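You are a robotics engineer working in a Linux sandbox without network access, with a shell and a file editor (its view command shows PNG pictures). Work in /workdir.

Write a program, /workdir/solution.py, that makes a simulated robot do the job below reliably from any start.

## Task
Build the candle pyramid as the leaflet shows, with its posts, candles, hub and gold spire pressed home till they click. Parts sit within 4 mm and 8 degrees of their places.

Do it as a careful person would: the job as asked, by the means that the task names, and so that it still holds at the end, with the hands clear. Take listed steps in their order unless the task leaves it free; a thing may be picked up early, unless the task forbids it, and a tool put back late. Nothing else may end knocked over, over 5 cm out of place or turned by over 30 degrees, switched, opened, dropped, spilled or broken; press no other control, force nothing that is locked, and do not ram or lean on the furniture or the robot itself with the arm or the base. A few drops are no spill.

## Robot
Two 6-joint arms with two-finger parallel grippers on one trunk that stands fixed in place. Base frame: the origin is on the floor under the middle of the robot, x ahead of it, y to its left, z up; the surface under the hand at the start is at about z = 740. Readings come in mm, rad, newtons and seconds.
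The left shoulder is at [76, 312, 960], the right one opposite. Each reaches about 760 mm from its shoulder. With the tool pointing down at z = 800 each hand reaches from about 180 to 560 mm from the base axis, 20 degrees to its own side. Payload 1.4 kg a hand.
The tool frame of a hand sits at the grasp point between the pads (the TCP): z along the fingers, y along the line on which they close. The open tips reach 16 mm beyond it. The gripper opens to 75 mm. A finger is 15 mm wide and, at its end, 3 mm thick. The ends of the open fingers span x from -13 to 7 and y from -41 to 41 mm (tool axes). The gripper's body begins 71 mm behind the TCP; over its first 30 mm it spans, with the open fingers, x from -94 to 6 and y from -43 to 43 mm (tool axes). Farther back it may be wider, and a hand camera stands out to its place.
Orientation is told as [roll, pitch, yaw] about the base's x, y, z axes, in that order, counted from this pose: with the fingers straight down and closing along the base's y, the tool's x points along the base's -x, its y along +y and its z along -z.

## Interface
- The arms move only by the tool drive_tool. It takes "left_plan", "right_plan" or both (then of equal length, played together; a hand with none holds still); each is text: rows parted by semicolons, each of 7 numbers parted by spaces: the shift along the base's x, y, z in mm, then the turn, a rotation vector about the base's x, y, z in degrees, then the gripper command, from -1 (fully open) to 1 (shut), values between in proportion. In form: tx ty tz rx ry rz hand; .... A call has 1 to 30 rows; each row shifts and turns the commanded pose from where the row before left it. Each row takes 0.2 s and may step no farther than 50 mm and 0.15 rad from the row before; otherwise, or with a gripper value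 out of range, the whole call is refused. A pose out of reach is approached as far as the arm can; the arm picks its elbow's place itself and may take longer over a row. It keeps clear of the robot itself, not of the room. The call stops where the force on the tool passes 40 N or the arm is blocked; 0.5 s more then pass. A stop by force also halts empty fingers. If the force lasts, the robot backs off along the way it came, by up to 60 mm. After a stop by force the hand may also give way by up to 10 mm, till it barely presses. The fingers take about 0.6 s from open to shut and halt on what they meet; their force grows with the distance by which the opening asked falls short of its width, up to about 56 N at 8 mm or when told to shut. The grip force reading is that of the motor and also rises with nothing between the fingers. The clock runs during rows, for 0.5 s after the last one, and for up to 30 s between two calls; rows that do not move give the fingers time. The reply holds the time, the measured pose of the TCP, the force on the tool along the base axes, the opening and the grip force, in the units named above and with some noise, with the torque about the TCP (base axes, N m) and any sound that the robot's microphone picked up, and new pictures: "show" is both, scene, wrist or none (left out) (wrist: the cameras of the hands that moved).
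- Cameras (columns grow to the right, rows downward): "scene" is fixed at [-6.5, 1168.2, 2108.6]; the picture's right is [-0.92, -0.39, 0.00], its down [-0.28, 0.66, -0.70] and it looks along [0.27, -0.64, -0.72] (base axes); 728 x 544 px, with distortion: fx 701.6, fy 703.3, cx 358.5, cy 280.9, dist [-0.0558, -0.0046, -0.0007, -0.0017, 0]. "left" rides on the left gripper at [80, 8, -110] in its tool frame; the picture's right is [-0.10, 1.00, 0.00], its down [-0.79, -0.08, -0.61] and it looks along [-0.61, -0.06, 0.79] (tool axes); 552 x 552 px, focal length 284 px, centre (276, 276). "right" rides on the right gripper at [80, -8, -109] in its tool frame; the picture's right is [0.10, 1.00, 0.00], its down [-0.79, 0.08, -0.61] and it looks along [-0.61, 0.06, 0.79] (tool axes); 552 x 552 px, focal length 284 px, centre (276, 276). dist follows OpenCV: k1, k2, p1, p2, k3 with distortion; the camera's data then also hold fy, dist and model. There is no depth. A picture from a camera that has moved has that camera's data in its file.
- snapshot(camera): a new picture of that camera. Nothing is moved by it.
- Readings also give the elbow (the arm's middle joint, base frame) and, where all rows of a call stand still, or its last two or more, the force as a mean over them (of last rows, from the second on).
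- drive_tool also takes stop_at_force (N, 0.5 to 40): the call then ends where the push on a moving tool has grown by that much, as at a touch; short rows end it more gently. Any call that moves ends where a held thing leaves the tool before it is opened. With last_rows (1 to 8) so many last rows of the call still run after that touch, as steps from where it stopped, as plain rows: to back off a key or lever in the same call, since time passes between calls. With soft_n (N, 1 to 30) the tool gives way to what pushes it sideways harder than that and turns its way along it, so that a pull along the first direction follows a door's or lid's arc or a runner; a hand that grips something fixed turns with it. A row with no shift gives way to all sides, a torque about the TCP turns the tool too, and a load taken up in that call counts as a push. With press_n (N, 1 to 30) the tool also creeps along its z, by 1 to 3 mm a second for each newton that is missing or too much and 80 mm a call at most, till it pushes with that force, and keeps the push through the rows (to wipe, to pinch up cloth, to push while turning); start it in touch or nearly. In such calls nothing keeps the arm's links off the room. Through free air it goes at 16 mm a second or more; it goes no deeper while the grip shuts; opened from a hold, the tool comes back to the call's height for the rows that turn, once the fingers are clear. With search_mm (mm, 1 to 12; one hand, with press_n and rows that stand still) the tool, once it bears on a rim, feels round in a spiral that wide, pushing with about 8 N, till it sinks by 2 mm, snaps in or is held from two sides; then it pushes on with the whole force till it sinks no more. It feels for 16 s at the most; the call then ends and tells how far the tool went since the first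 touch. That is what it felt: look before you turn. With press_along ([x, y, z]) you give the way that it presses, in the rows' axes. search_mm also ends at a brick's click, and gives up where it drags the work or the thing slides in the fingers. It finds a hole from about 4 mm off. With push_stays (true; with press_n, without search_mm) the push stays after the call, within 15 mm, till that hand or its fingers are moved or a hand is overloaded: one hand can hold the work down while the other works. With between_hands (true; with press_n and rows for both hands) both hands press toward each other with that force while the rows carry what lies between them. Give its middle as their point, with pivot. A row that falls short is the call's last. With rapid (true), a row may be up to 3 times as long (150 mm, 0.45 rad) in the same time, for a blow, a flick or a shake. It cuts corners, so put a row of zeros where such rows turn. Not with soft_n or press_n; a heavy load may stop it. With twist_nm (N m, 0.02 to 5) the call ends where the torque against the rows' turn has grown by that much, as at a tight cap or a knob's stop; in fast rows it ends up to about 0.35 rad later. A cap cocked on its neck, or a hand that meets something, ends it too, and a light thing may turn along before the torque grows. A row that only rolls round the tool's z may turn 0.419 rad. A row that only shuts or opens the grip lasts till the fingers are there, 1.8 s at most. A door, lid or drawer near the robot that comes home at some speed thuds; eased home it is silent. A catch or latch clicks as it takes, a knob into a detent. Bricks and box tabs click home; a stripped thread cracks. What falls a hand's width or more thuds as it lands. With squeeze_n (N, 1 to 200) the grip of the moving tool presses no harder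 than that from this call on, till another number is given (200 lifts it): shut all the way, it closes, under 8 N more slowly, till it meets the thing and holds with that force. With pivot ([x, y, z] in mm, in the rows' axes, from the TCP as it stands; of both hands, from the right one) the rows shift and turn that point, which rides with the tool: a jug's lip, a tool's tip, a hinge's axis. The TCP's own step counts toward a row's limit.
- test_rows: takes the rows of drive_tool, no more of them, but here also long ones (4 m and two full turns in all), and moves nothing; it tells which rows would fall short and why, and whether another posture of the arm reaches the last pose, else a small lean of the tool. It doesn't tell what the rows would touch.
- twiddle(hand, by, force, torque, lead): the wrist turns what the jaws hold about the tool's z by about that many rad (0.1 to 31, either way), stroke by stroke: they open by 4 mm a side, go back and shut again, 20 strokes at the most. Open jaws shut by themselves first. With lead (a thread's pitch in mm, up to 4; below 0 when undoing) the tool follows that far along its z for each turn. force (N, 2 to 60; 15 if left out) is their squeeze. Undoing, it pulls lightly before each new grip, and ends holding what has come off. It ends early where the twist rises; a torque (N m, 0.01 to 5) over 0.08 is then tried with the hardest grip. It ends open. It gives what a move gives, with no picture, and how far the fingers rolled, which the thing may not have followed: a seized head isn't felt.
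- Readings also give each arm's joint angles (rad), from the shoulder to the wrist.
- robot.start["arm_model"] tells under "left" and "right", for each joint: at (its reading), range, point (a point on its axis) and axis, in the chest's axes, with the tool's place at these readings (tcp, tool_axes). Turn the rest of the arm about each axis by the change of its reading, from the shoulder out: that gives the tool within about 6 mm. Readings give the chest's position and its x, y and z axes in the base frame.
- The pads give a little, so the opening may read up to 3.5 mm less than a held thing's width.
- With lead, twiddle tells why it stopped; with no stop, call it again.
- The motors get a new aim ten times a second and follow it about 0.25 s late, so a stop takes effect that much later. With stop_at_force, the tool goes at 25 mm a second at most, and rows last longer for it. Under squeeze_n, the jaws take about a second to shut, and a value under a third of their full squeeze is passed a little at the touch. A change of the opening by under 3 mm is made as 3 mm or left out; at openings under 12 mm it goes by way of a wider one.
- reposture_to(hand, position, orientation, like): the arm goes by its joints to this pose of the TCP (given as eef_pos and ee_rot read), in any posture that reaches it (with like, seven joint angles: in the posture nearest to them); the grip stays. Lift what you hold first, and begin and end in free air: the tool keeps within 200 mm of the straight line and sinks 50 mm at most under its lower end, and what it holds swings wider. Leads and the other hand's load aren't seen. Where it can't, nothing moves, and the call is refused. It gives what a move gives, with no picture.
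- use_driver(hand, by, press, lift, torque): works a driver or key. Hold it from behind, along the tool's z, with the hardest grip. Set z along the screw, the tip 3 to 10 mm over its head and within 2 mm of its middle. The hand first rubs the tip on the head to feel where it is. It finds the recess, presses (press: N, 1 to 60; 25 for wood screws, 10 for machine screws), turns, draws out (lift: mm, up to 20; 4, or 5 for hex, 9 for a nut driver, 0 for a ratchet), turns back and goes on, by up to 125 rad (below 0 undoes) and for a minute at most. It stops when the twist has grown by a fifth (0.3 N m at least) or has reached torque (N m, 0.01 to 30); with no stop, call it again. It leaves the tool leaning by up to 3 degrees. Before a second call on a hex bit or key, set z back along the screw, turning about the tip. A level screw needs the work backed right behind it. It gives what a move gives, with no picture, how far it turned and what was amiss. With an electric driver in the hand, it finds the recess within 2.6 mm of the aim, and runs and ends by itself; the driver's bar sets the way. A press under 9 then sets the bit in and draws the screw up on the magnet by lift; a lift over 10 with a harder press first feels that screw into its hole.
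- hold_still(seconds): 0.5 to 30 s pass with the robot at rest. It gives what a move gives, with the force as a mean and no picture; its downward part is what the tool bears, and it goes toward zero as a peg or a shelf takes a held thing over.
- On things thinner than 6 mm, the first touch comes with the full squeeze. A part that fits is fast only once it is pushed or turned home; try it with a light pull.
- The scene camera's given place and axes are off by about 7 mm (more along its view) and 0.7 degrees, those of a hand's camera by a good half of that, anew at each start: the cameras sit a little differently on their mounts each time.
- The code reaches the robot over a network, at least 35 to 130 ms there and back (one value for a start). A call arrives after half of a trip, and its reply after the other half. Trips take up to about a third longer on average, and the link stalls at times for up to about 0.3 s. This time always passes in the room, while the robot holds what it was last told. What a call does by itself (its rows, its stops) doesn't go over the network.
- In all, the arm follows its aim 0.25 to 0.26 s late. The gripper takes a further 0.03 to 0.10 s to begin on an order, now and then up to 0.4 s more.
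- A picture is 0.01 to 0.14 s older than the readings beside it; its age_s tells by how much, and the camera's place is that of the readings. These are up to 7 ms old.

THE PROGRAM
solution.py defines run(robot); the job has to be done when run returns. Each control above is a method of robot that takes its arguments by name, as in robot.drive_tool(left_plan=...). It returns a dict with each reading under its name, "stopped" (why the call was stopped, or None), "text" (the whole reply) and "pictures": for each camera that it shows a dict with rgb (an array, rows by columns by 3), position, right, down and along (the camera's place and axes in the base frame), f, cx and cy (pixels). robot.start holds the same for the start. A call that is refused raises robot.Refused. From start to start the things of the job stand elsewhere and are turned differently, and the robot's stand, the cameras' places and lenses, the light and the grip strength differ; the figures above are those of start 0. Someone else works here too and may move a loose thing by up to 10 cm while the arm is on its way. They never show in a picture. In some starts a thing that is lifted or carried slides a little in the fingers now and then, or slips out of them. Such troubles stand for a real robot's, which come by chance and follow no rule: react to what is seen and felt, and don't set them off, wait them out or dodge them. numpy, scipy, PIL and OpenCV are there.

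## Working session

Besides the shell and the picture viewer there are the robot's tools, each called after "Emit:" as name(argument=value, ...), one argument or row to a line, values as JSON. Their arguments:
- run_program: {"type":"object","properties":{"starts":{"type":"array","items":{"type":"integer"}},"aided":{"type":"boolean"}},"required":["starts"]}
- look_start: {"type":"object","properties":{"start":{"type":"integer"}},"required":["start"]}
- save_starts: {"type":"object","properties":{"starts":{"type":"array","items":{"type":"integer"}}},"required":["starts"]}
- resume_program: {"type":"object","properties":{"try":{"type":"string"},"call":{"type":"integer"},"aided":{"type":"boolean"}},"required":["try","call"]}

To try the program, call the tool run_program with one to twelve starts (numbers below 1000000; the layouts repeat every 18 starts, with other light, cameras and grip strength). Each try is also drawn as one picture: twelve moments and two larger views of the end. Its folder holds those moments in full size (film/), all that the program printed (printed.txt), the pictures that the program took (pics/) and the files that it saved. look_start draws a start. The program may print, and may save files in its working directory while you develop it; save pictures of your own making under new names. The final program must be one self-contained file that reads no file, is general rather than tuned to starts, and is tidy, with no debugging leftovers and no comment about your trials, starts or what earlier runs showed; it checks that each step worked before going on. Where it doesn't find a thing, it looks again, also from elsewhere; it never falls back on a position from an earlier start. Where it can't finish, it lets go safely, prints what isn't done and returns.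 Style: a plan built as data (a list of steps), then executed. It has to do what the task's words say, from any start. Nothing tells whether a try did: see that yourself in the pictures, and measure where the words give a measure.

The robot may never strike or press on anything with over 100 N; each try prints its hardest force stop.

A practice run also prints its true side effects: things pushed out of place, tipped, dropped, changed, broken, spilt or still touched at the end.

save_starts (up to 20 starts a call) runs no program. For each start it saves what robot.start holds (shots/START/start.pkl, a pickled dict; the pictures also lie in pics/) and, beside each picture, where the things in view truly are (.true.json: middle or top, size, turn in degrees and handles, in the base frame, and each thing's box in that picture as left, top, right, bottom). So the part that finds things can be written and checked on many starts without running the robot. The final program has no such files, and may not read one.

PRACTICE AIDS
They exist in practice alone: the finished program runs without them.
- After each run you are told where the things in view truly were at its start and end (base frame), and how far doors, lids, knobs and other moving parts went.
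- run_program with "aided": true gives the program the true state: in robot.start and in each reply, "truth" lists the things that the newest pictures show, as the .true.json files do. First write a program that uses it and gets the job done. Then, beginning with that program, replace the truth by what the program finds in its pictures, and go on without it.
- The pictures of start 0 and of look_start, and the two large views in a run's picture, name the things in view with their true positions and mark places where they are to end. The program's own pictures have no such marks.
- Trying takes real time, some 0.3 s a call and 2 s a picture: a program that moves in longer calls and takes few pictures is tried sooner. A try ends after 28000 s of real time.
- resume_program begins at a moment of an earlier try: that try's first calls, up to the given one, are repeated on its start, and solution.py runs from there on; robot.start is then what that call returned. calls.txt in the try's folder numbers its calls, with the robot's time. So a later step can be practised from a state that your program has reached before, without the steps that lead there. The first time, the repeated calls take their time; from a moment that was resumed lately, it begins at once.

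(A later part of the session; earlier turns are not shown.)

View /workdir/tmp/a.png

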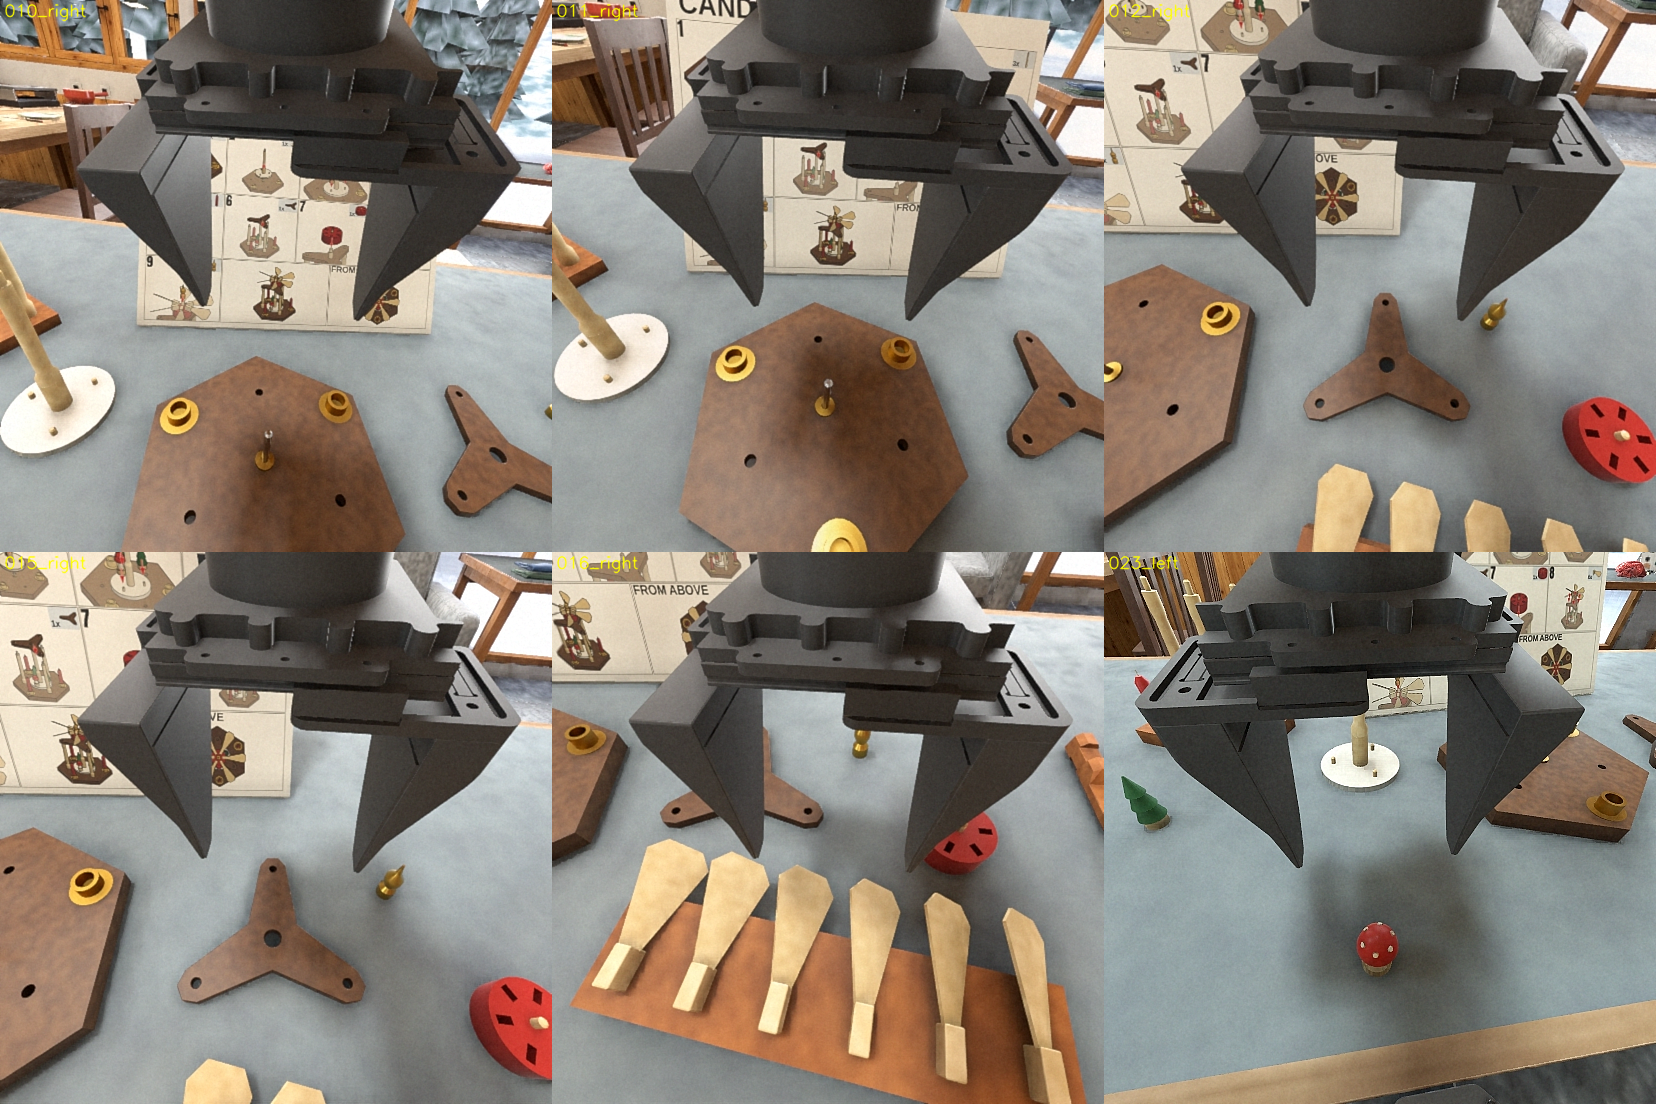

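View /workdir/tmp/b.png

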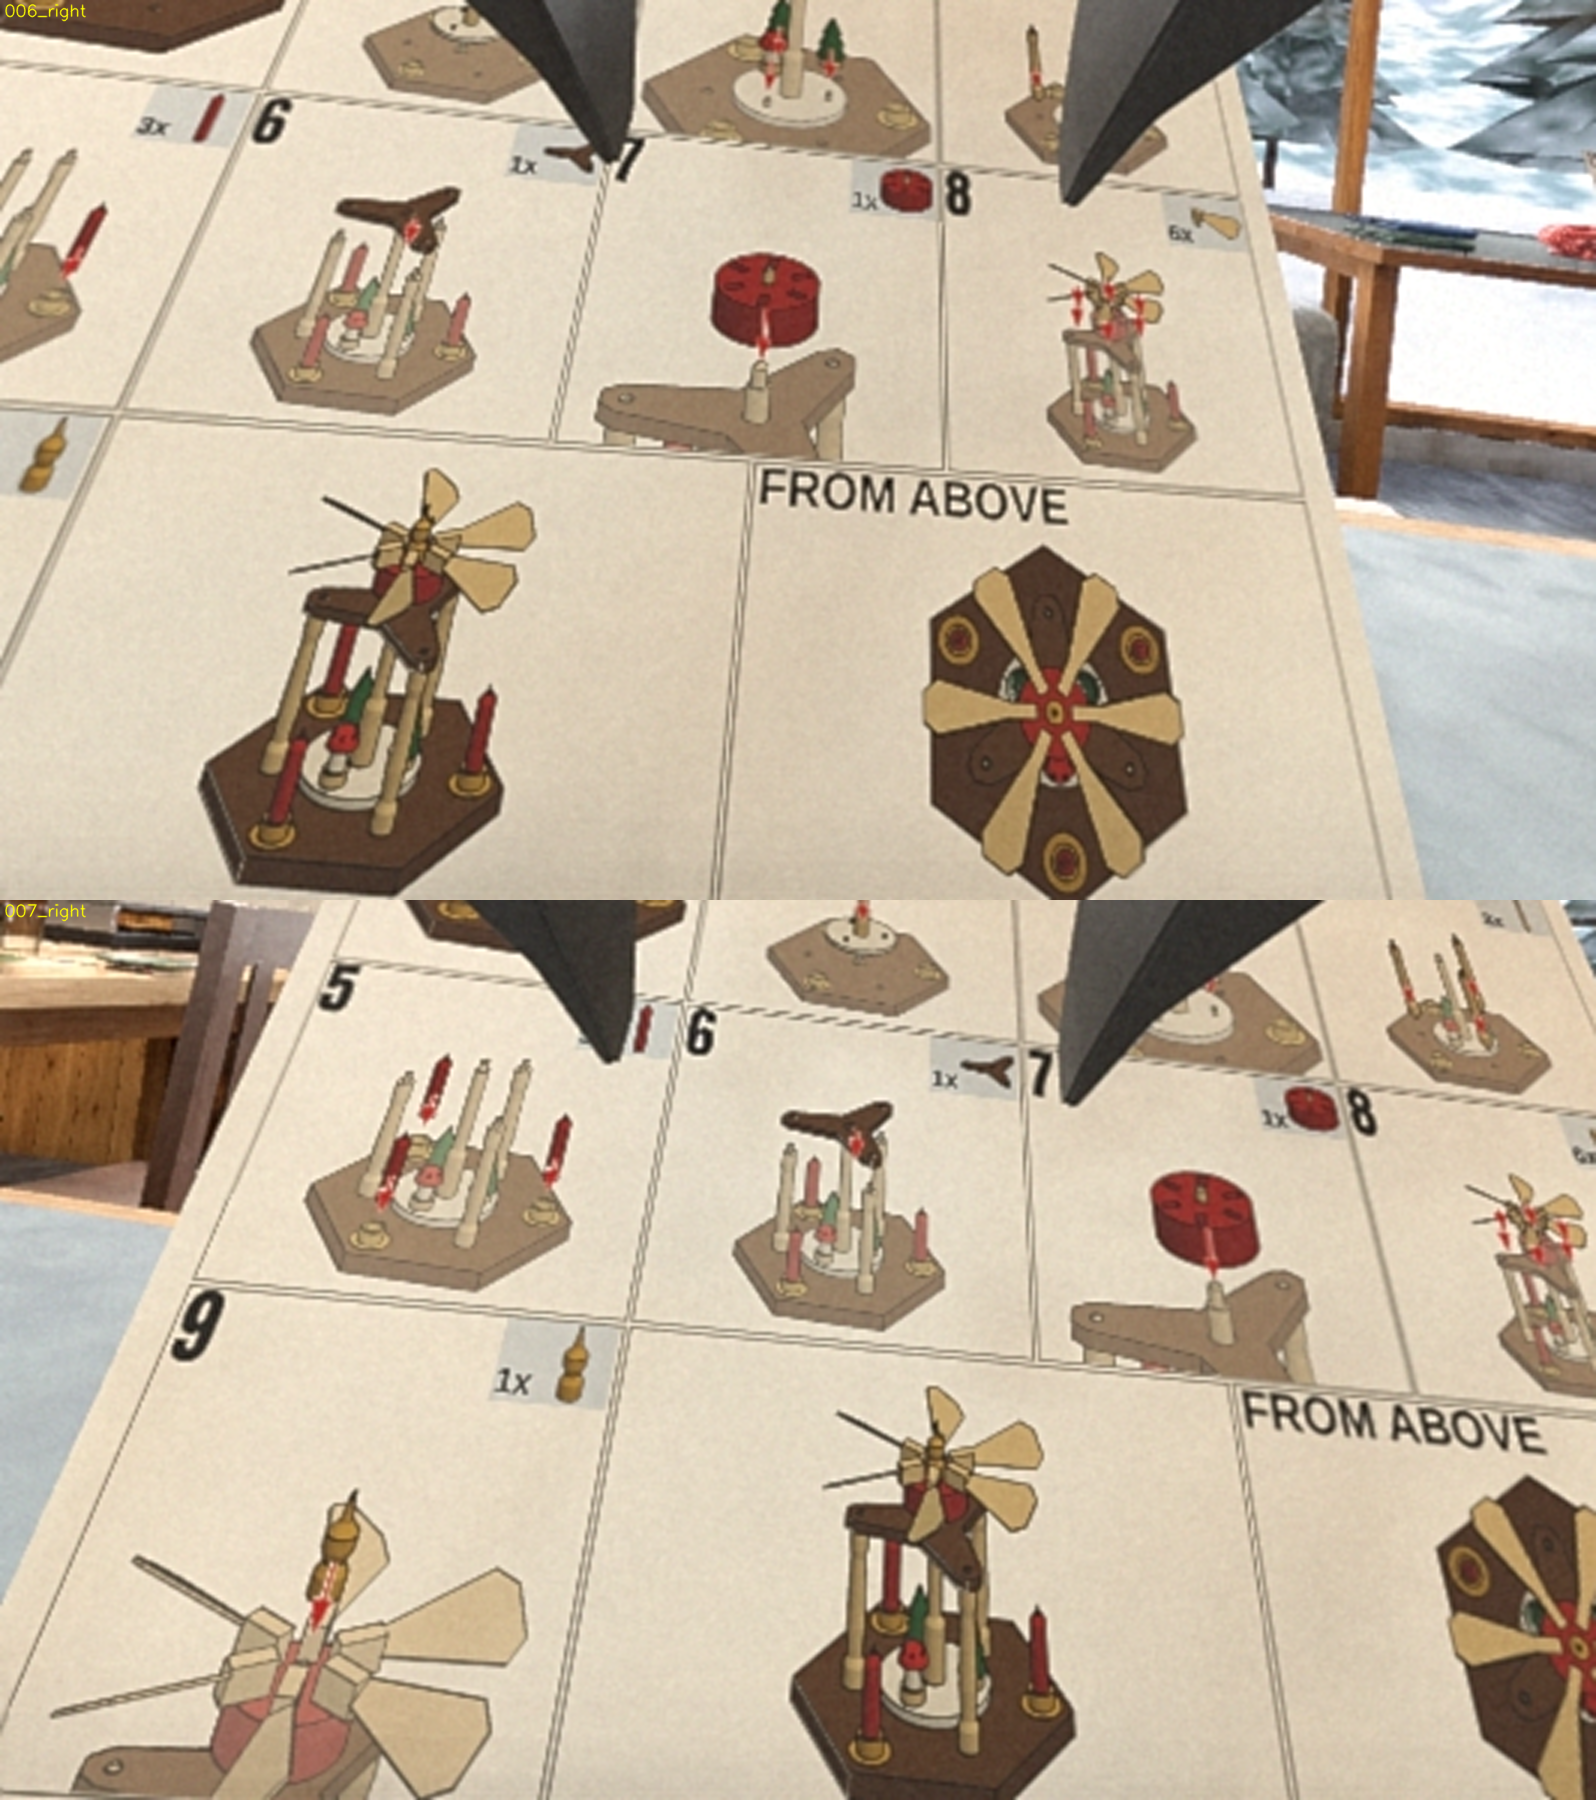

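```bash
cd /workdir; cat > tmp/kin.py <<'E'
import numpy as np,pickle
from scipy.spatial.transform import Rotation as Rot
R0=np.diag([-1.,1,-1])
def rv(w): 
    import cv2
    return cv2.Rodrigues(np.asarray(w,float))[0]
def rot(r,p,y): return Rot.from_euler('xyz',[r,p,y],degrees=True).as_matrix()@R0
class Arm:
    def __init__(s,m,chest=(0,0,960)):
        k=[0,1,3,4,5,6]
        s.at=np.array(m['at'])[k]; s.rng=np.array(m['range'])[k]; s.pt=np.array(m['point'])[k]+chest
        s.ax=np.array(m['axis'])[k]; s.ax/=np.linalg.norm(s.ax,axis=1)[:,None]
        s.tcp=np.array(m['tcp'])+chest; s.R=Rot.from_matrix(np.array(m['tool_axes']).T).as_matrix()
    def fk(s,q,full=False):
        R=np.eye(3);t=np.zeros(3);P=[];A=[]
        for i in range(6):
            P.append(R@s.pt[i]+t);A.append(R@s.ax[i])
            Ri=rv(s.ax[i]*(q[i]-s.at[i])); t=t+R@(s.pt[i]-Ri@s.pt[i]); R=R@Ri
        p=R@s.tcp+t
        if full:
            P=np.array(P);A=np.array(A)
            return p,R@s.R,np.vstack([np.cross(A,p-P).T,A.T]),P,A
        return p,R@s.R
    def ik(s,p,R,q=None):
        q=s.at.copy() if q is None else q.copy()
        for it in range(60):
            pp,RR,J,_,_=s.fk(q,True)
            e=np.r_[p-pp,200*Rot.from_matrix(R@RR.T).as_rotvec()]
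            if np.linalg.norm(e)<.01:break
            J[3:]*=200
            d=np.linalg.solve(J.T@J+25*np.eye(6),J.T@e); d*=min(1,.4/np.abs(d).max()); q=q+d
            q[2]=np.clip(q[2],0.0,3.0)
        return q,np.linalg.norm(e),min((q-s.rng[:,0]).min(),(s.rng[:,1]-q).min())
if __name__=='__main__':
    d=pickle.load(open('shots/2/start.pkl','rb'))
    L=pickle.load(open('runs/003_start2/log.pkl','rb'))
    for h in ('left','right'):
        a=Arm(d['arm_model'][h])
        q0=np.array([0,0,np.pi/2,0,np.pi/2,0]); p,R,J,P,A=a.fk(q0,True); print(p.round(1),R.round(3),P.round(1),A.round(3),sep='\n')
        for l in L[::3]:
            q=np.array(l[h+'_joint angles'])[[0,1,3,4,5,6]]; p,R=a.fk(q)
            print((p-l[h+'_eef_pos']).round(1),np.degrees(Rot.from_matrix(R@R0).as_euler('xyz')-l[h+'_ee_rot']).round(2))
    a=Arm(d['arm_model']['right'])
    for pitch in (0,-15,-30,-45,-60,-90):
        print('pitch',pitch)
        for z in (750,790,830,880,920,960,1000,1040):
            ok=[]
            for r in range(150,800,10):
                q,e,m=a.ik(np.array([60+r,-300,z]),rot(0,pitch,0))
                if e<1 and m>.08: ok.append(r)
            print('  z',z,(ok[0],ok[-1]) if ok else None,end='')
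        print()
E
python3 tmp/kin.py
```

```text
[ 565.2  299.9 1239.9]
[[-0.  0.  1.]
 [-0.  1. -0.]
 [-1. -0. -0.]]
[[  60.   300.   919.1]
 [  80.   300.   960. ]
 [  80.   300.  1224. ]
 [ 325.   300.  1283.9]
 [ 398.9  299.9 1323.5]
 [ 434.3  299.9 1284. ]]
[[ 0.  0. -1.]
 [ 0.  1.  0.]
 [ 0.  1.  0.]
 [ 0.  1.  0.]
 [ 0. -0.  1.]
 [-1.  0.  0.]]
[0.2 0.5 0.4] [ 0.09 -0.06  0.12]
[0.6 0.2 0.4] [ 0.09 -0.06  0.  ]
[0.3 0.5 0.4] [ 0.09 -0.05  0.  ]
[0.5 0.3 0.4] [ 0.09 -0.06  0.  ]
[0.3 0.6 0.4] [ 0.09 -0.05  0.  ]
[-0.2 -0.1 -0.1] [-0.02  0.1  -0.  ]
[-0.  0. -0.] [-0.11 -0.   -0.06]
[ 565.3 -299.9 1240. ]
[[-0. -0.  1.]
 [ 0.  1.  0.]
 [-1.  0. -0.]]
[[  60.  -300.   919.1]
 [  80.  -300.   960. ]
 [  80.  -299.9 1224. ]
 [ 325.  -300.  1284. ]
 [ 399.  -299.9 1323.5]
 [ 434.3 -300.  1284. ]]
[[ 0.  0.  1.]
 [ 0.  1.  0.]
 [ 0.  1. -0.]
 [ 0.  1. -0.]
 [-0.  0. -1.]
 [ 1.  0. -0.]]
[0.1 0.1 0.1] [0.03 0.06 0.11]
[ 0.1 -0.  -0.3] [-0.07  0.02  0.11]
[ 0.1 -0.  -0.2] [-0.06 -0.04 -0.01]
[-0.1 -0.3 -0.4] [ 0.02  0.04 -0.06]
[ 0.1  0.  -0.1] [-0.03 -0.03  0.03]
[-0.   0.2 -0. ] [ 0.04  0.05 -0.  ]
[-0.1  0.1 -0. ] [ 0.03 -0.01 -0.  ]
pitch 0
  z 750 (150, 490)  z 790 (150, 480)  z 830 (150, 470)  z 880 (150, 450)  z 920 (150, 420)  z 960 (150, 380)  z 1000 (150, 310)  z 1040 None
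pitch -15
  z 750 (150, 550)  z 790 (150, 550)  z 830 (150, 540)  z 880 (150, 530)  z 920 (150, 510)  z 960 (150, 490)  z 1000 (150, 450)  z 1040 (150, 400)
pitch -30
  z 750 (210, 610)  z 790 (190, 610)  z 830 (150, 610)  z 880 (150, 590)  z 920 (150, 580)  z 960 (150, 560)  z 1000 (150, 540)  z 1040 (150, 510)
pitch -45
  z 750 (270, 670)  z 790 (260, 670)  z 830 (240, 670)  z 880 (150, 660)  z 920 (150, 650)  z 960 (150, 630)  z 1000 (150, 610)  z 1040 (150, 590)
pitch -60
  z 750 (340, 720)  z 790 (320, 720)  z 830 (310, 720)  z 880 (280, 710)  z 920 (190, 700)  z 960 (170, 690)  z 1000 (150, 680)  z 1040 (150, 660)
pitch -90
  z 750 (610, 750)  z 790 (590, 760)  z 830 (570, 770)  z 880 (520, 770)  z 920 (460, 770)  z 960 (360, 770)  z 1000 (330, 770)  z 1040 (240, 760)
```

```bash
cd /workdir; cat > tmp/base.py <<'E'
import numpy as np, pickle, time, os, cv2
from scipy.spatial.transform import Rotation as Rot
R0=np.diag([-1.,1,-1])
def rv(w): return cv2.Rodrigues(np.asarray(w,float))[0]
def rot(r,p,y): return Rot.from_euler('xyz',[r,p,y],degrees=True).as_matrix()@R0
class B:
    def __init__(s,robot):
        s.r=robot; s.last=robot.start; s.g={'left':-1,'right':-1}; s.log=[dict(robot.start)]
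        s.cmd={h:s.pose(h) for h in s.g}
    def pose(s,h):
        return np.array(s.last[h+'_eef_pos']),Rot.from_euler('xyz',s.last[h+'_ee_rot']).as_matrix()@R0
    def rec(s,tag=None):
        d=dict(s.last); d['cmd']=dict(s.cmd); d['tag']=tag; s.log.append(d)
    def go(s,h,p,R,show=None,step=35,pad=0,tag=None,**kw):
        p0,Rr=s.cmd[h]
        d=np.array(p)-p0; w=Rot.from_matrix(R@Rr.T).as_rotvec()
        n=int(max(np.linalg.norm(d)/step,np.linalg.norm(w)/0.13))+1
        row=' '.join('%.4f'%v for v in [*(d/n),*np.degrees(w/n),s.g[h]])
        kw[h+'_plan']=';'.join([row]*n+['0 0 0 0 0 0 %.3f'%s.g[h]]*pad)
        if show: kw['show']=show
        t=time.time()
        s.last=s.r.drive_tool(**kw); s.cmd[h]=(np.array(p,float),R)
        pm,Rm=s.pose(h)
        print(h,np.round(p,1),'err',(pm-p).round(1),np.degrees(Rot.from_matrix(Rm@R.T).as_rotvec()).round(1),s.last['stopped'],s.last[h+'_ft_force'],round(time.time()-t,2),'SHORT' if 'out of reach' in s.last['text'] else '')
        s.rec(tag)
    def save(s): pickle.dump(s.log,open('log.pkl','wb'))
E
cat tmp/base.py > solution.py; cat >> solution.py <<'E'
def run(robot):
    b=B(robot)
    R=rot(0,-45,30); p=np.array([470,-60,950.])
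    b.go('right',[350,-350,1000],rot(0,-30,0))
    b.go('right',p,R)
    for i in range(3): b.go('right',p,R)
    for i in range(2):
        b.last=robot.hold_still(seconds=5); b.rec(); print(b.pose('right')[0])
    for ax,n in ((2,-8),(2,16),(2,-12),(0,8),(0,-12),(1,8),(1,-12)):
        for i in range(abs(n)):
            p=p.copy(); p[ax]+=2*np.sign(n); b.go('right',p,R)
    rng=np.random.default_rng(0)
    for i in range(40):
        b.go('right',np.array([470,-60,950.])+rng.uniform(-40,40,3),rot(*(np.array([0,-45,30])+rng.uniform(-10,10,3))),step=[10,35][i%2])
    b.save()
E
```

```text
(no output)
```

Emit:
run_program(
  starts=[2,6],
)

```text
start 2: the program ran to its end; ended at 133 s after 123 calls; force stops 0; side effects: none; picture: runs/004_start2/film.png
truly, at the start (base frame, mm): pyramid base middle [492.0, -67.0, 772.0], turned -79.0 degrees; turntable middle [525.0, 136.0, 821.0], turned -64.0 degrees; little fir middle [456.0, 335.0, 767.0], turned -94.0 degrees; little fir middle [509.0, 276.0, 767.0], turned -64.0 degrees; little toadstool middle [306.0, 146.0, 760.0], turned -76.0 degrees; crown plate middle [546.0, -291.0, 745.0], turned -84.0 degrees; fan vane middle [402.0, -269.0, 766.0], turned -6.0 degrees; fan vane middle [398.0, -315.0, 766.0], turned -6.0 degrees; fan vane middle [393.0, -361.0, 766.0], turned -6.0 degrees; fan vane middle [388.0, -407.0, 766.0], turned -6.0 degrees; fan vane middle [384.0, -452.0, 766.0], turned -6.0 degrees; fan vane middle [379.0, -498.0, 766.0], turned -6.0 degrees; turned post middle [672.0, 350.0, 821.0], turned -115.0 degrees; red candle middle [617.0, 375.0, 781.0], turned -115.0 degrees; turned post middle [649.0, 300.0, 821.0], turned -115.0 degrees; red candle middle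 [594.0, 325.0, 781.0], turned -115.0 degrees
truly, at the end (base frame, mm): pyramid base middle [492.0, -67.0, 772.0], turned -79.0 degrees; turntable middle [525.0, 136.0, 821.0], turned -64.0 degrees; little fir middle [456.0, 335.0, 767.0], turned -94.0 degrees; little fir middle [509.0, 276.0, 767.0], turned -64.0 degrees; little toadstool middle [306.0, 146.0, 760.0], turned -76.0 degrees; crown plate middle [546.0, -291.0, 745.0], turned -84.0 degrees; fan vane middle [402.0, -269.0, 766.0], turned -6.0 degrees; fan vane middle [388.0, -407.0, 766.0], turned -6.0 degrees; fan vane middle [384.0, -452.0, 766.0], turned -6.0 degrees; fan vane middle [379.0, -498.0, 766.0], turned -6.0 degrees; turned post middle [672.0, 350.0, 821.0], turned -115.0 degrees; red candle middle [617.0, 375.0, 781.0], turned -115.0 degrees; turned post middle [649.0, 300.0, 821.0], turned -115.0 degrees; red candle middle [594.0, 325.0, 781.0], turned -115.0 degrees; turned post middle [625.0, 250.0, 821.0], turned -115.0 degrees; red candle middle [571.0, 275.0, 781.0], turned -115.0 degrees
5 
right [505.9 -63.2 970.6] err [ 0.3 -1.2  3.2] [ 0.2 -0.4 -0.5] None [-2.7, -0.9, -1.3] 1.1 
right [463.2 -41.2 966.9] err [ 3.2 -1.1 -7.6] [-1.2  0.4 -0.4] None [2.5, 0.6, -0.9] 3.42 
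right [504.2 -22.6 911.2] err [2.5 1.9 1.9] [ 0.7 -0.5 -0.7] None [-3.2, -1.5, -0.2] 1.75 
right [441.9 -22.2 981.2] err [ 3.6 -0.1 -5.3] [-0.5  0.6  0.5] None [1.9, 0.4, 0.1] 3.17 
right [494.2 -26.1 931.3] err [-5.2 -0.4 -0.4] [-0.4  0.2 -0.4] None [-2.1, 0.0, -0.2] 2.95 
right [433.2 -41.4 959.1] err [ -0.3  -2.6 -12.2] [-1.   1.2  0.2] None [-0.2, -1.3, -1.6] 2.91 
right [490.6 -59.  984.3] err [-1.   0.4  1.5] [-0.  -0.5 -0.3] None [-2.6, -1.8, -1.5] 1.43 
right [457.5 -65.6 987.3] err [ 1.5  3.3 -4.4] [-0.5  0.6 -0.5] None [1.6, 1.5, 0.8] 1.92 
right [501.  -81.9 920. ] err [-6.3  0.6  0.3] [-0.4  0.3 -0.6] None [-2.5, -0.3, -0.9] 2.62 
right [494.8 -55.2 933.1] err [ 0.9 -3.7  3.5] [-0.3 -0.7 -0.7] None [-2.4, -1.7, -0.3] 1.94 
right [506.7 -70.4 954.2] err [-0.7  0.2  3. ] [ 0.1 -0.8  0.6] None [0.7, 0.2, 0.5] 1.27 
right [462.5 -27.2 913.4] err [ 4.  -2.6 -6.1] [-0.5  1.  -0.9] None [2.3, 0.7, 0.1] 2.82 
right [430.8 -70.8 916.3] err [ 2.2  3.6 -3.8] [-0.4  0.5  0.5] None [2.4, 1.0, 0.5] 2.27 
right [505.5 -89.9 979.2] err [-1.1  2.5  1.9] [ 0.3 -0.6  0.9] None [-1.2, -0.7, -1.2] 3.09 
right [469.1 -21.9 972.1] err [ 3.6 -1.4  3.4] [-0.  -0.3 -1. ] None [1.3, -0.2, 0.3] 1.66 
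right [500.5 -59.1 937.5] err [1.4 1.  6.1] [-0.5 -1.   0.2] None [-1.4, -0.2, 0.3] 2.38 
right [500.4 -35.  963.4] err [ 1.5 -3.7  2.3] [ 0.2 -0.6 -1. ] None [-3.6, -1.7, -1.4] 2.54 
right [498.9 -80.2 921.3] err [ 0.1  2.1 -5. ] [-0.4  0.9  0.7] None [2.0, 0.4, -0.1] 2.75 
right [461.6 -27.2 954.9] err [ 1.8  0.9 -5.8] [-0.4  0.7  0.1] None [2.2, 1.5, 0.3] 1.78 
right [471.9 -92.9 988.6] err [ 5.1  3.6 -2.6] [ 0.1 -0.1 -0.6] None [0.1, 0.6, -0.4] 3.07 
right [508.3 -52.8 935.6] err [ 0.5 -2.   2.7] [ 0.2 -0.7  0.4] None [-2.3, -2.3, -0.5] 2.92 
right [476.2 -51.8 987. ] err [ 7.1 -0.1 -4.5] [ 0.1 -0.1 -1.2] None [1.3, 1.8, -0.5] 3.07 
right [444.2 -69.  915. ] err [ 2.9  0.3 -6.9] [-1.1  0.1 -0. ] None [1.9, 1.2, -0.1] 1.75 
right [499.9 -62.2 983. ] err [-1.   1.4  1. ] [ 0.2 -0.7  0.6] None [-2.6, -1.5, -0.7] 2.95 
right [435.9 -94.4 979.5] err [ 2.7 -0.5 -1.5] [-0.1  0.4  0.2] None [1.8, 1.0, -0.2] 2.86 
right [483.9 -74.6 966.9] err [-1.5 -0.9  0.6] [ 0.  -0.2 -0.7] None [-4.4, -0.5, -0.5] 2.66 
right [437.4 -53.7 925.8] err [ 3.3 -2.4 -5. ] [-0.6  0.9 -1.1] None [2.6, 1.4, 0.5] 1.47

start 6: the program ran to its end; ended at 138 s after 123 calls; force stops 0; side effects: none; picture: runs/004_start6/film.png
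truly, at the start (base frame, mm): pyramid base middle [468.0, -52.0, 772.0], turned -94.0 degrees; turntable middle [548.0, 168.0, 821.0], turned -90.0 degrees; little fir middle [475.0, 330.0, 767.0], turned -91.0 degrees; little fir middle [431.0, 268.0, 767.0], turned -90.0 degrees; little toadstool middle [443.0, 167.0, 760.0], turned -125.0 degrees; crown plate middle [556.0, -275.0, 745.0], turned -81.0 degrees; fan vane middle [384.0, -200.0, 766.0], turned 2.0 degrees; fan vane middle [386.0, -246.0, 766.0], turned 2.0 degrees; fan vane middle [388.0, -292.0, 766.0], turned 2.0 degrees; fan vane middle [390.0, -338.0, 766.0], turned 2.0 degrees; fan vane middle [392.0, -384.0, 766.0], turned 2.0 degrees; fan vane middle [394.0, -430.0, 766.0], turned 2.0 degrees; turned post middle [637.0, 381.0, 821.0], turned -92.0 degrees; red candle middle [577.0, 384.0, 781.0], turned -92.0 degrees; turned post middle [634.0, 326.0, 821.0], turned -92.0 degrees; red candle middle [574.0, 329.0, 781.0], turned -92.0 degrees
truly, at the end (base frame, mm): pyramid base middle [468.0, -52.0, 772.0], turned -94.0 degrees; turntable middle [548.0, 168.0, 821.0], turned -90.0 degrees; little fir middle [475.0, 330.0, 767.0], turned -91.0 degrees; little fir middle [431.0, 268.0, 767.0], turned -90.0 degrees; little toadstool middle [443.0, 167.0, 760.0], turned -125.0 degrees; crown plate middle [556.0, -275.0, 745.0], turned -81.0 degrees; fan vane middle [388.0, -292.0, 766.0], turned 2.0 degrees; fan vane middle [390.0, -338.0, 766.0], turned 2.0 degrees; fan vane middle [392.0, -384.0, 766.0], turned 2.0 degrees; fan vane middle [394.0, -430.0, 766.0], turned 2.0 degrees; turned post middle [637.0, 381.0, 821.0], turned -92.0 degrees; red candle middle [577.0, 384.0, 781.0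], turned -92.0 degrees; turned post middle [634.0, 326.0, 821.0], turned -92.0 degrees; red candle middle [574.0, 329.0, 781.0], turned -92.0 degrees; turned post middle [632.0, 272.0, 821.0], turned -92.0 degrees; red candle middle [572.0, 274.0, 781.0], turned -92.0 degrees
1 
right [505.9 -63.2 970.6] err [ 0.4 -0.4  2.4] [ 0.  -0.7 -0.5] None [-2.8, -1.0, -1.5] 1.47 
right [463.2 -41.2 966.9] err [ 2.9 -3.6 -6.6] [-1.2  0.4 -0.7] None [2.2, -0.7, 0.6] 3.18 
right [504.2 -22.6 911.2] err [ 1.8 -1.1  3.5] [ 0.4 -0.9 -0.6] None [-2.6, -1.1, -0.8] 1.65 
right [441.9 -22.2 981.2] err [ 1.8 -0.7 -5.1] [-0.2  0.7  0.3] None [1.2, 0.4, 1.1] 3.28 
right [494.2 -26.1 931.3] err [-5.3 -2.  -1.8] [-0.3  0.5 -0.4] None [-3.0, -2.0, -0.7] 2.82 
right [433.2 -41.4 959.1] err [ 0.7  0.  -9.6] [-0.4  0.8  0.6] None [-0.6, -1.6, -1.5] 2.98 
right [490.6 -59.  984.3] err [-0.8  0.9  1.4] [-0.  -0.5 -0.4] None [-2.6, -0.9, -2.0] 1.65 
right [457.5 -65.6 987.3] err [ 0.6  1.6 -4.7] [-0.7  0.6 -0.4] None [2.6, 2.3, 0.5] 2.07 
right [501.  -81.9 920. ] err [-4.  -1.3  0.9] [-0.2  0.2 -0.6] None [-2.5, -1.7, 0.1] 2.58 
right [494.8 -55.2 933.1] err [ 1.  -2.9  2.8] [ 0.1 -1.1 -0.5] None [-2.1, -1.9, -0.8] 1.63 
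right [506.7 -70.4 954.2] err [-1.   2.3  1.3] [ 0.3 -0.6  0.4] None [-2.0, -1.7, -0.6] 1.36 
right [462.5 -27.2 913.4] err [ 1.8 -2.7 -6.3] [-0.7  0.9 -0.8] None [2.9, 1.2, -0.4] 2.75 
right [430.8 -70.8 916.3] err [-0.1  3.3 -3.5] [-0.2  0.6  0.6] None [2.9, 1.1, 0.7] 2.28 
right [505.5 -89.9 979.2] err [-1.4  2.8  1.8] [ 0.6 -0.7  0.6] None [-2.4, -1.5, 0.0] 3.46 
right [469.1 -21.9 972.1] err [ 2.8 -2.7  1.9] [ 0.1 -0.  -1. ] None [2.0, 0.8, 1.0] 1.63 
right [500.5 -59.1 937.5] err [0.4 0.9 5. ] [-0.2 -0.6  0. ] None [-0.8, -0.4, -0.2] 2.34 
right [500.4 -35.  963.4] err [ 1.8 -2.3  2.9] [-0.  -0.8 -0.9] None [-3.5, -1.5, -1.5] 2.63 
right [498.9 -80.2 921.3] err [-1.6  2.1 -6.5] [-0.3  1.1  0.5] None [-0.5, 0.4, 0.1] 2.85 
right [461.6 -27.2 954.9] err [ 2.1 -0.3 -5.8] [-0.4  1.   0.2] None [1.8, 1.0, 0.2] 2.18 
right [471.9 -92.9 988.6] err [ 3.4  1.6 -3.4] [ 0.1  0.2 -0.4] None [1.3, 0.7, 0.5] 3.0 
right [508.3 -52.8 935.6] err [ 1.5 -1.5  3.4] [ 0.3 -0.7  0.3] None [-2.7, -2.7, -0.6] 3.11 
right [476.2 -51.8 987. ] err [ 7.1  0.2 -2.1] [ 0.1 -0.5 -0.8] None [2.1, 0.5, -0.1] 2.74 
right [444.2 -69.  915. ] err [ 0.8  0.9 -5.3] [-0.9  0.5  0.2] None [0.9, 1.1, -0.8] 1.63 
right [499.9 -62.2 983. ] err [-0.9  1.2  2.5] [ 0.1 -0.8  0.5] None [-2.6, -1.3, -1.3] 3.15 
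right [435.9 -94.4 979.5] err [ 2.2  0.1 -3.6] [-0.1  0.5  0.2] None [2.9, 0.6, 1.3] 2.61 
right [483.9 -74.6 966.9] err [-1.6 -0.7  0.5] [ 0.1 -0.2 -0.6] None [-2.7, -0.9, -0.6] 2.6 
right [437.4 -53.7 925.8] err [ 2.4 -3.1 -5.5] [-0.5  0.8 -0.6] None [2.1, 0.9, 0.0] 1.55
```

```bash
cd /workdir; ls -la --time-style=full-iso runs/004_start2 runs/004_start6 | grep -v film; cat > tmp/an1.py <<'E'
import sys; sys.path.insert(0,'tmp')
from kin import *
import matplotlib
E
python3 tmp/an1.py 2>&1 | tail -1; awk '{s+=$NF} END{print s}' runs/004_start2/printed.txt; head -30 runs/004_start2/printed.txt | cut -c7-90
cat > tmp/an1.py <<'E'
import sys; sys.path.insert(0,'tmp')
from kin import *
L=pickle.load(open('runs/004_start2/log.pkl','rb')); a=Arm(L[0]['arm_model']['right'])
pq=None
for i,l in enumerate(L[1:84]):
    qc=a.ik(*l['cmd']['right'])[0]
    q=a.ik(np.array(l['right_eef_pos']),Rot.from_euler('xyz',l['right_ee_rot']).as_matrix()@R0)[0]
    if pq is not None and (i<50 or i%2): print(i,'dqc',' '.join('%4.0f'%v for v in (qc-pc)*1e3),' dq',' '.join('%4.0f'%v for v in (q-pq)*1e3),' e',' '.join('%4.0f'%v for v in (q-qc)*1e3))
    pq=q;pc=qc
E
python3 tmp/an1.py
```

```text
runs/004_start2:
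total 4524
drwxr-xr-x 4 agent agent    4096 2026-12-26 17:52:46.513650097 +0000 .
drwxr-xr-x 6 agent agent    4096 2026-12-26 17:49:07.061639606 +0000 ..
-rw-r--r-- 1 agent agent    2616 1970-01-01 00:00:00.000000000 +0000 calls.txt
-rw-r--r-- 1 agent agent 3257371 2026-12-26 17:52:27.957649210 +0000 log.pkl
drwxr-xr-x 2 agent agent    4096 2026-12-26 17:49:07.500112237 +0000 pics
-rw-r--r-- 1 agent agent   10938 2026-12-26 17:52:27.957630082 +0000 printed.txt
-rw-r--r-- 1 agent agent    2117 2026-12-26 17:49:06.943245347 +0000 solution.py

runs/004_start6:
total 4536
drwxr-xr-x 4 agent agent    4096 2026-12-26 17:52:48.697650202 +0000 .
drwxr-xr-x 6 agent agent    4096 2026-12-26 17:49:07.061639606 +0000 ..
-rw-r--r-- 1 agent agent    2618 1970-01-01 00:00:00.000000000 +0000 calls.txt
-rw-r--r-- 1 agent agent 3257158 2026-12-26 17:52:29.811227904 +0000 log.pkl
drwxr-xr-x 2 agent agent    4096 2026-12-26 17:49:07.629751810 +0000 pics
-rw-r--r-- 1 agent agent   10938 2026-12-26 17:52:29.808011639 +0000 printed.txt
-rw-r--r-- 1 agent agent    2117 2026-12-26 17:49:07.068325684 +0000 solution.py
ModuleNotFoundError: No module named 'matplotlib'
1136.74
[ 350 -350 1000] err [-1.3 -2.7  0.6] [-0.1  0.4  0.1] None [0.8, -0.8, 1.4] 1.95 
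[470. -60. 950.] err [-3.6 -2.8 -0.3] [ 0.4  0.6 -0.1] None [-0.8, -0.7, -0.4] 3.01 
[470. -60. 950.] err [-3.6 -2.8 -0.3] [ 0.4  0.7 -0.1] None [-1.7, -0.4, 0.2] 0.87 
[470. -60. 950.] err [-3.5 -2.8 -0.2] [ 0.4  0.6 -0.2] None [-1.0, -0.7, -0.4] 0.83 
[470. -60. 950.] err [-3.5 -2.7 -0.2] [ 0.4  0.6 -0.2] None [-1.3, -1.0, -0.2] 2.45 
 -62.5 950. ]
 -62.4 950.1]
[470. -60. 948.] err [-2.2 -1.5  2.5] [ 0.6  0.2 -0.1] None [-1.5, -1.3, -0.1] 2.18 
[470. -60. 946.] err [-1.  -0.8  4.7] [ 0.7 -0.  -0.1] None [-1.1, -0.5, 1.9] 1.05 
[470. -60. 944.] err [ 0.2 -0.5  6. ] [ 0.9 -0.2 -0.1] None [-0.7, -0.3, 0.9] 1.2 
[470. -60. 942.] err [ 0.7 -0.1  7.9] [ 0.9 -0.4 -0.1] None [0.9, 0.1, 0.9] 0.98 
[470. -60. 940.] err [0.3 0.3 7.4] [ 0.9 -0.4 -0.1] None [1.2, -0.2, 1.3] 1.07 
[470. -60. 938.] err [0.3 0.2 7.7] [ 0.9 -0.4 -0.1] None [0.9, 0.0, 1.1] 1.08 
[470. -60. 936.] err [0.6 0.5 7.5] [ 0.9 -0.4 -0.1] None [0.0, 0.6, 1.4] 1.12 
[470. -60. 934.] err [-0.1  0.1  7.2] [ 0.9 -0.3 -0.1] None [0.9, -0.7, 0.9] 1.93 
[470. -60. 936.] err [-0.2  0.3  5.3] [ 0.9 -0.3 -0.1] None [-0.5, -0.8, 0.7] 1.0 
[470. -60. 938.] err [-0.1  0.2  3.3] [ 0.9 -0.3 -0.1] None [-1.2, -0.1, -0.1] 1.01 
[470. -60. 940.] err [-0.4 -0.2  1.3] [ 0.9 -0.2 -0. ] None [-0.5, -0.9, -0.6] 0.93 
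[470. -60. 942.] err [-0.7 -1.  -1.3] [ 0.7  0.  -0.2] None [-2.5, 0.1, -1.7] 0.84 
[470. -60. 944.] err [-0.2 -0.5 -0.8] [ 0.5 -0.  -0.3] None [-1.5, -1.8, -0.5] 0.99 
[470. -60. 946.] err [-0.2  0.  -1.1] [ 0.5 -0.  -0.2] None [-0.7, -1.2, 0.5] 0.9 
[470. -60. 948.] err [-0.5 -0.2 -2.7] [ 0.5  0.  -0.2] None [-1.4, -0.6, -0.4] 1.86 
[470. -60. 950.] err [-0.6 -0.4 -4. ] [ 0.4  0.2 -0.2] None [-1.1, -0.4, 0.0] 1.01 
[470. -60. 952.] err [-0.7 -0.4 -4.8] [ 0.3  0.3 -0.2] None [-1.4, -0.7, 0.1] 0.86 
[470. -60. 954.] err [-0.7 -0.1 -5.3] [ 0.3  0.4 -0.2] None [-1.4, -1.7, -0.4] 1.2 
[470. -60. 956.] err [-0.7 -0.7 -5.9] [ 0.2  0.6 -0.2] None [-0.6, 0.4, -1.4] 1.02 
[470. -60. 958.] err [-0.6 -0.6 -7. ] [ 0.1  0.6 -0.2] None [0.0, -0.4, -1.6] 0.88 
[470. -60. 960.] err [-0.7 -0.6 -8.6] [ 0.1  0.6 -0.2] None [0.0, 0.9, -0.8] 0.9 
[470. -60. 962.] err [-1.2 -0.7 -9.2] [-0.1  0.8 -0.3] None [-1.4, -0.3, -1.3] 1.74 
[470. -60. 964.] err [-1.  -0.5 -9.7] [-0.1  0.9 -0.3] None [-0.7, -0.6, -1.0] 0.8 
1 dqc  732  499 -195 -574  105  180  dq  737  482 -172 -583   97  197  e   -5  -13   15    3  -10    6
2 dqc    0    0    0    0    0    0  dq   -0    1   -3    3   -0    0  e   -5  -12   12    7  -10    6
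3 dqc    0    0    0    0    0    0  dq    0   -1    2   -3    1    1  e   -5  -13   14    4  -10    7
4 dqc    0    0    0    0    0    0  dq    0    0   -0    0    0    0  e   -5  -13   14    4   -9    7
5 dqc    0    0    0    0    0    0  dq    0    1   -2    1    0    0  e   -5  -12   12    5   -9    7
6 dqc    0    0    0    0    0    0  dq    0   -1    2   -3    0    0  e   -5  -13   15    2   -9    7
7 dqc    0    2    6   -8    0   -0  dq    0    2   -1   -6   -0   -0  e   -4  -13    8    4   -9    7
8 dqc    0    2    6   -8    0   -0  dq    0    2   -0   -7    0   -0  e   -4  -13    2    5   -9    7
9 dqc    0    2    6   -8    0   -0  dq   -1    3    2   -8   -1   -1  e   -5  -13   -2    4  -10    6
10 dqc    0    2    6   -8    0   -0  dq    0    1    1   -5    0    0  e   -5  -14   -6    7  -10    6
11 dqc   -0    2    5   -8    0   -0  dq    1    2    8  -10    1    1  e   -3  -14   -4    5   -9    7
12 dqc   -0    2    5   -8   -0   -0  dq   -0    2    5   -7   -0   -0  e   -4  -15   -4    6   -9    7
13 dqc   -0    2    5   -8   -0   -0  dq    0    4    4   -8    0    0  e   -3  -13   -6    5   -9    7
14 dqc   -0    2    5   -8   -0   -0  dq    0    0    9   -8   -0    0  e   -3  -15   -2    5   -9    7
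15 dqc    0   -2   -5    8    0    0  dq    0   -0   -0    0   -0   -0  e   -3  -13    3   -2   -9    7
16 dqc    0   -2   -5    8    0    0  dq   -0    0   -0    0   -0   -0  e   -3  -11    8  -10   -9    6
17 dqc    0   -2   -5    8    0    0  dq   -1   -1   -0    3   -1   -1  e   -4   -9   13  -14  -11    5
18 dqc    0   -2   -5    8   -0    0  dq   -1    1   -2    6    2    1  e   -5   -6   16  -16   -9    6
19 dqc   -0   -2   -6    8   -0    0  dq    2    0  -11   12    5    1  e   -3   -3   10  -12   -4    7
20 dqc   -0   -2   -6    8   -0    0  dq    1   -1   -6    7   -1   -1  e   -2   -2   10  -13   -5    6
21 dqc   -0   -2   -6    8   -0    0  dq   -0   -1   -1    3   -0   -0  e   -2   -1   15  -17   -5    6
22 dqc   -0   -2   -6    8   -0    0  dq   -0    1   -6    9   -0   -0  e   -2    1   14  -15   -5    6
23 dqc   -0   -2   -6    8   -0    0  dq    1   -1   -4    6    1    0  e   -2    2   16  -17   -4    6
24 dqc   -0   -2   -6    8   -0    0  dq    1    0   -8    9    0    0  e   -1    5   14  -15   -3    7
25 dqc   -0   -2   -6    8   -0    0  dq   -2    0   -8   12   -2   -1  e   -3    6   12  -11   -6    5
26 dqc   -0   -2   -6    8   -0    0  dq    1    0   -5    5    1    0  e   -3    8   13  -13   -4    6
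27 dqc   -0   -2   -6    8   -0    0  dq    0   -1   -1    1    0    0  e   -2    9   18  -19   -4    6
28 dqc   -0   -2   -6    8   -0    0  dq    1   -1   -7   12    3    1  e   -1   10   17  -15   -1    7
29 dqc   -0   -2   -6    8   -0    0  dq    0    1   -8   10    0    0  e   -1   13   15  -13   -1    7
30 dqc   -0   -1   -6    8   -0    0  dq   -0   -1   -5    8   -1   -0  e   -1   13   16  -13   -3    7
31 dqc    0    1    6   -8    0   -0  dq   -0    0   -0    0   -0   -0  e   -1   12   10   -6   -3    7
32 dqc    0    2    6   -8    0   -0  dq    0    0    0   -0    0    0  e   -1   11    4    2   -3    7
33 dqc    0    2    6   -8    0   -0  dq   -0   -0    0   -4   -0   -0  e   -1    9   -2    5   -3    7
34 dqc    0    2    6   -8    0   -0  dq    1   -1    5  -11    1    0  e   -1    7   -3    2   -2    7
35 dqc    0    2    6   -8    0   -0  dq   -1   -0   11   -9   -0   -0  e   -1    5    1    0   -2    7
36 dqc    0    2    6   -8    0   -0  dq   -0    0    2   -3   -1   -1  e   -2    4   -3    4   -3    6
37 dqc    0    2    6   -8    0   -0  dq    0    1    1   -6    1    1  e   -1    2   -8    6   -2    7
38 dqc    0    2    6   -8    0   -0  dq   -2   -1    9   -7   -3   -1  e   -3   -0   -5    6   -6    5
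39 dqc    0    2    6   -8    0   -0  dq    2    0    4   -7    3    1  e   -1   -2   -7    7   -2    7
40 dqc    0    2    6   -8    0   -0  dq    1    3   -0   -6    1    1  e   -0   -1  -13    9   -1    7
41 dqc    0    2    6   -8    0   -0  dq   -2   -2    4  -10   -2   -1  e   -2   -5  -15    7   -3    6
42 dqc    0    2    6   -8    0   -0  dq    2   -0    6   -6    3    1  e    0   -7  -14    8    0    8
43 dqc   -3    6   -8    2   -2   -2  dq   -1    4   -2    3   -2   -1  e    2  -10   -8    9   -0    9
44 dqc   -3    6   -8    2   -2   -2  dq   -2    8    2   -3   -0   -0  e    2   -8    2    4    1   10
45 dqc   -3    6   -8    2   -2   -2  dq   -3    8   -2    1   -1   -2  e    2   -6    9    3    2   10
46 dqc   -3    6   -8    2   -2   -2  dq   -0    5  -10    1   -1   -2  e    4   -7    7    2    3   10
47 dqc   -3    6   -8    2   -2   -2  dq   -1    6   -3   -3   -1   -1  e    6   -8   12   -3    4   11
48 dqc   -2    6   -9    2   -2   -2  dq   -0    5   -9    2   -0   -0  e    8   -9   12   -3    6   13
49 dqc   -2    6   -9    2   -2   -2  dq   -4    4   -7   -2    1   -3  e    6  -12   13   -7    9   12
51 dqc    2   -6    9   -2    2    2  dq    1    1    0   -0    0    0  e    4   -4    4   -6    9   10
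53 dqc    2   -6    9   -2    2    2  dq    1   -1    5   -2   -1   -1  e    0    7   -7   -3    4    6
55 dqc    3   -6    8   -2    2    2  dq    2    1    6    2    0    0  e   -1   20  -13    5    2    4
57 dqc    3   -6    8   -2    2    2  dq    1   -5    4    1    1    1  e   -5   19  -14    9   -2    1
59 dqc    3   -6    8   -2    2    2  dq    1   -4    5   -1    1    1  e   -5   19  -10    7   -5   -3
61 dqc    3   -6    8   -2    2    2  dq    2   -9   12   -5    2    2  e   -1   16  -10    9   -3   -4
63 dqc    4    4   -5    1    3    3  dq    2    0    2   -2    2    2  e   -4   14   -4    5   -4   -7
65 dqc    4    4   -5    1    3    3  dq    7   -1    0    0    4    5  e   -2    6    5    4   -4   -6
67 dqc    4    4   -5    1    3    3  dq    3    0   -1    1    2    2  e   -6   -1   13    2   -7   -9
69 dqc    4    4   -5    1    3    3  dq    3    1  -12    1   -1    1  e   -4   -8   12   -1   -7   -8
71 dqc   -4   -4    5   -1   -3   -3  dq   -2   -0    0    0    0    0  e   -0   -5    4   -1    0   -4
73 dqc   -4   -4    5   -1   -3   -3  dq   -1   -0    0    0    1    1  e    3    3   -6    2    3    1
75 dqc   -4   -4    5   -1   -3   -3  dq   -1   -1    4    0   -1   -1  e    8    9   -9    3    7    5
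77 dqc   -4   -4    5   -1   -3   -3  dq   -5   -3    9    3   -3   -2  e    4   14   -4    5   10    8
79 dqc   -5   -4    5   -1   -3   -3  dq   -6    1    0   -2   -5   -5  e    5   17   -6    4   11   10
81 dqc   -5   -4    5   -1   -3   -3  dq   -3   -8    8    0   -2   -3  e    4   15   -4    5   10    9
```

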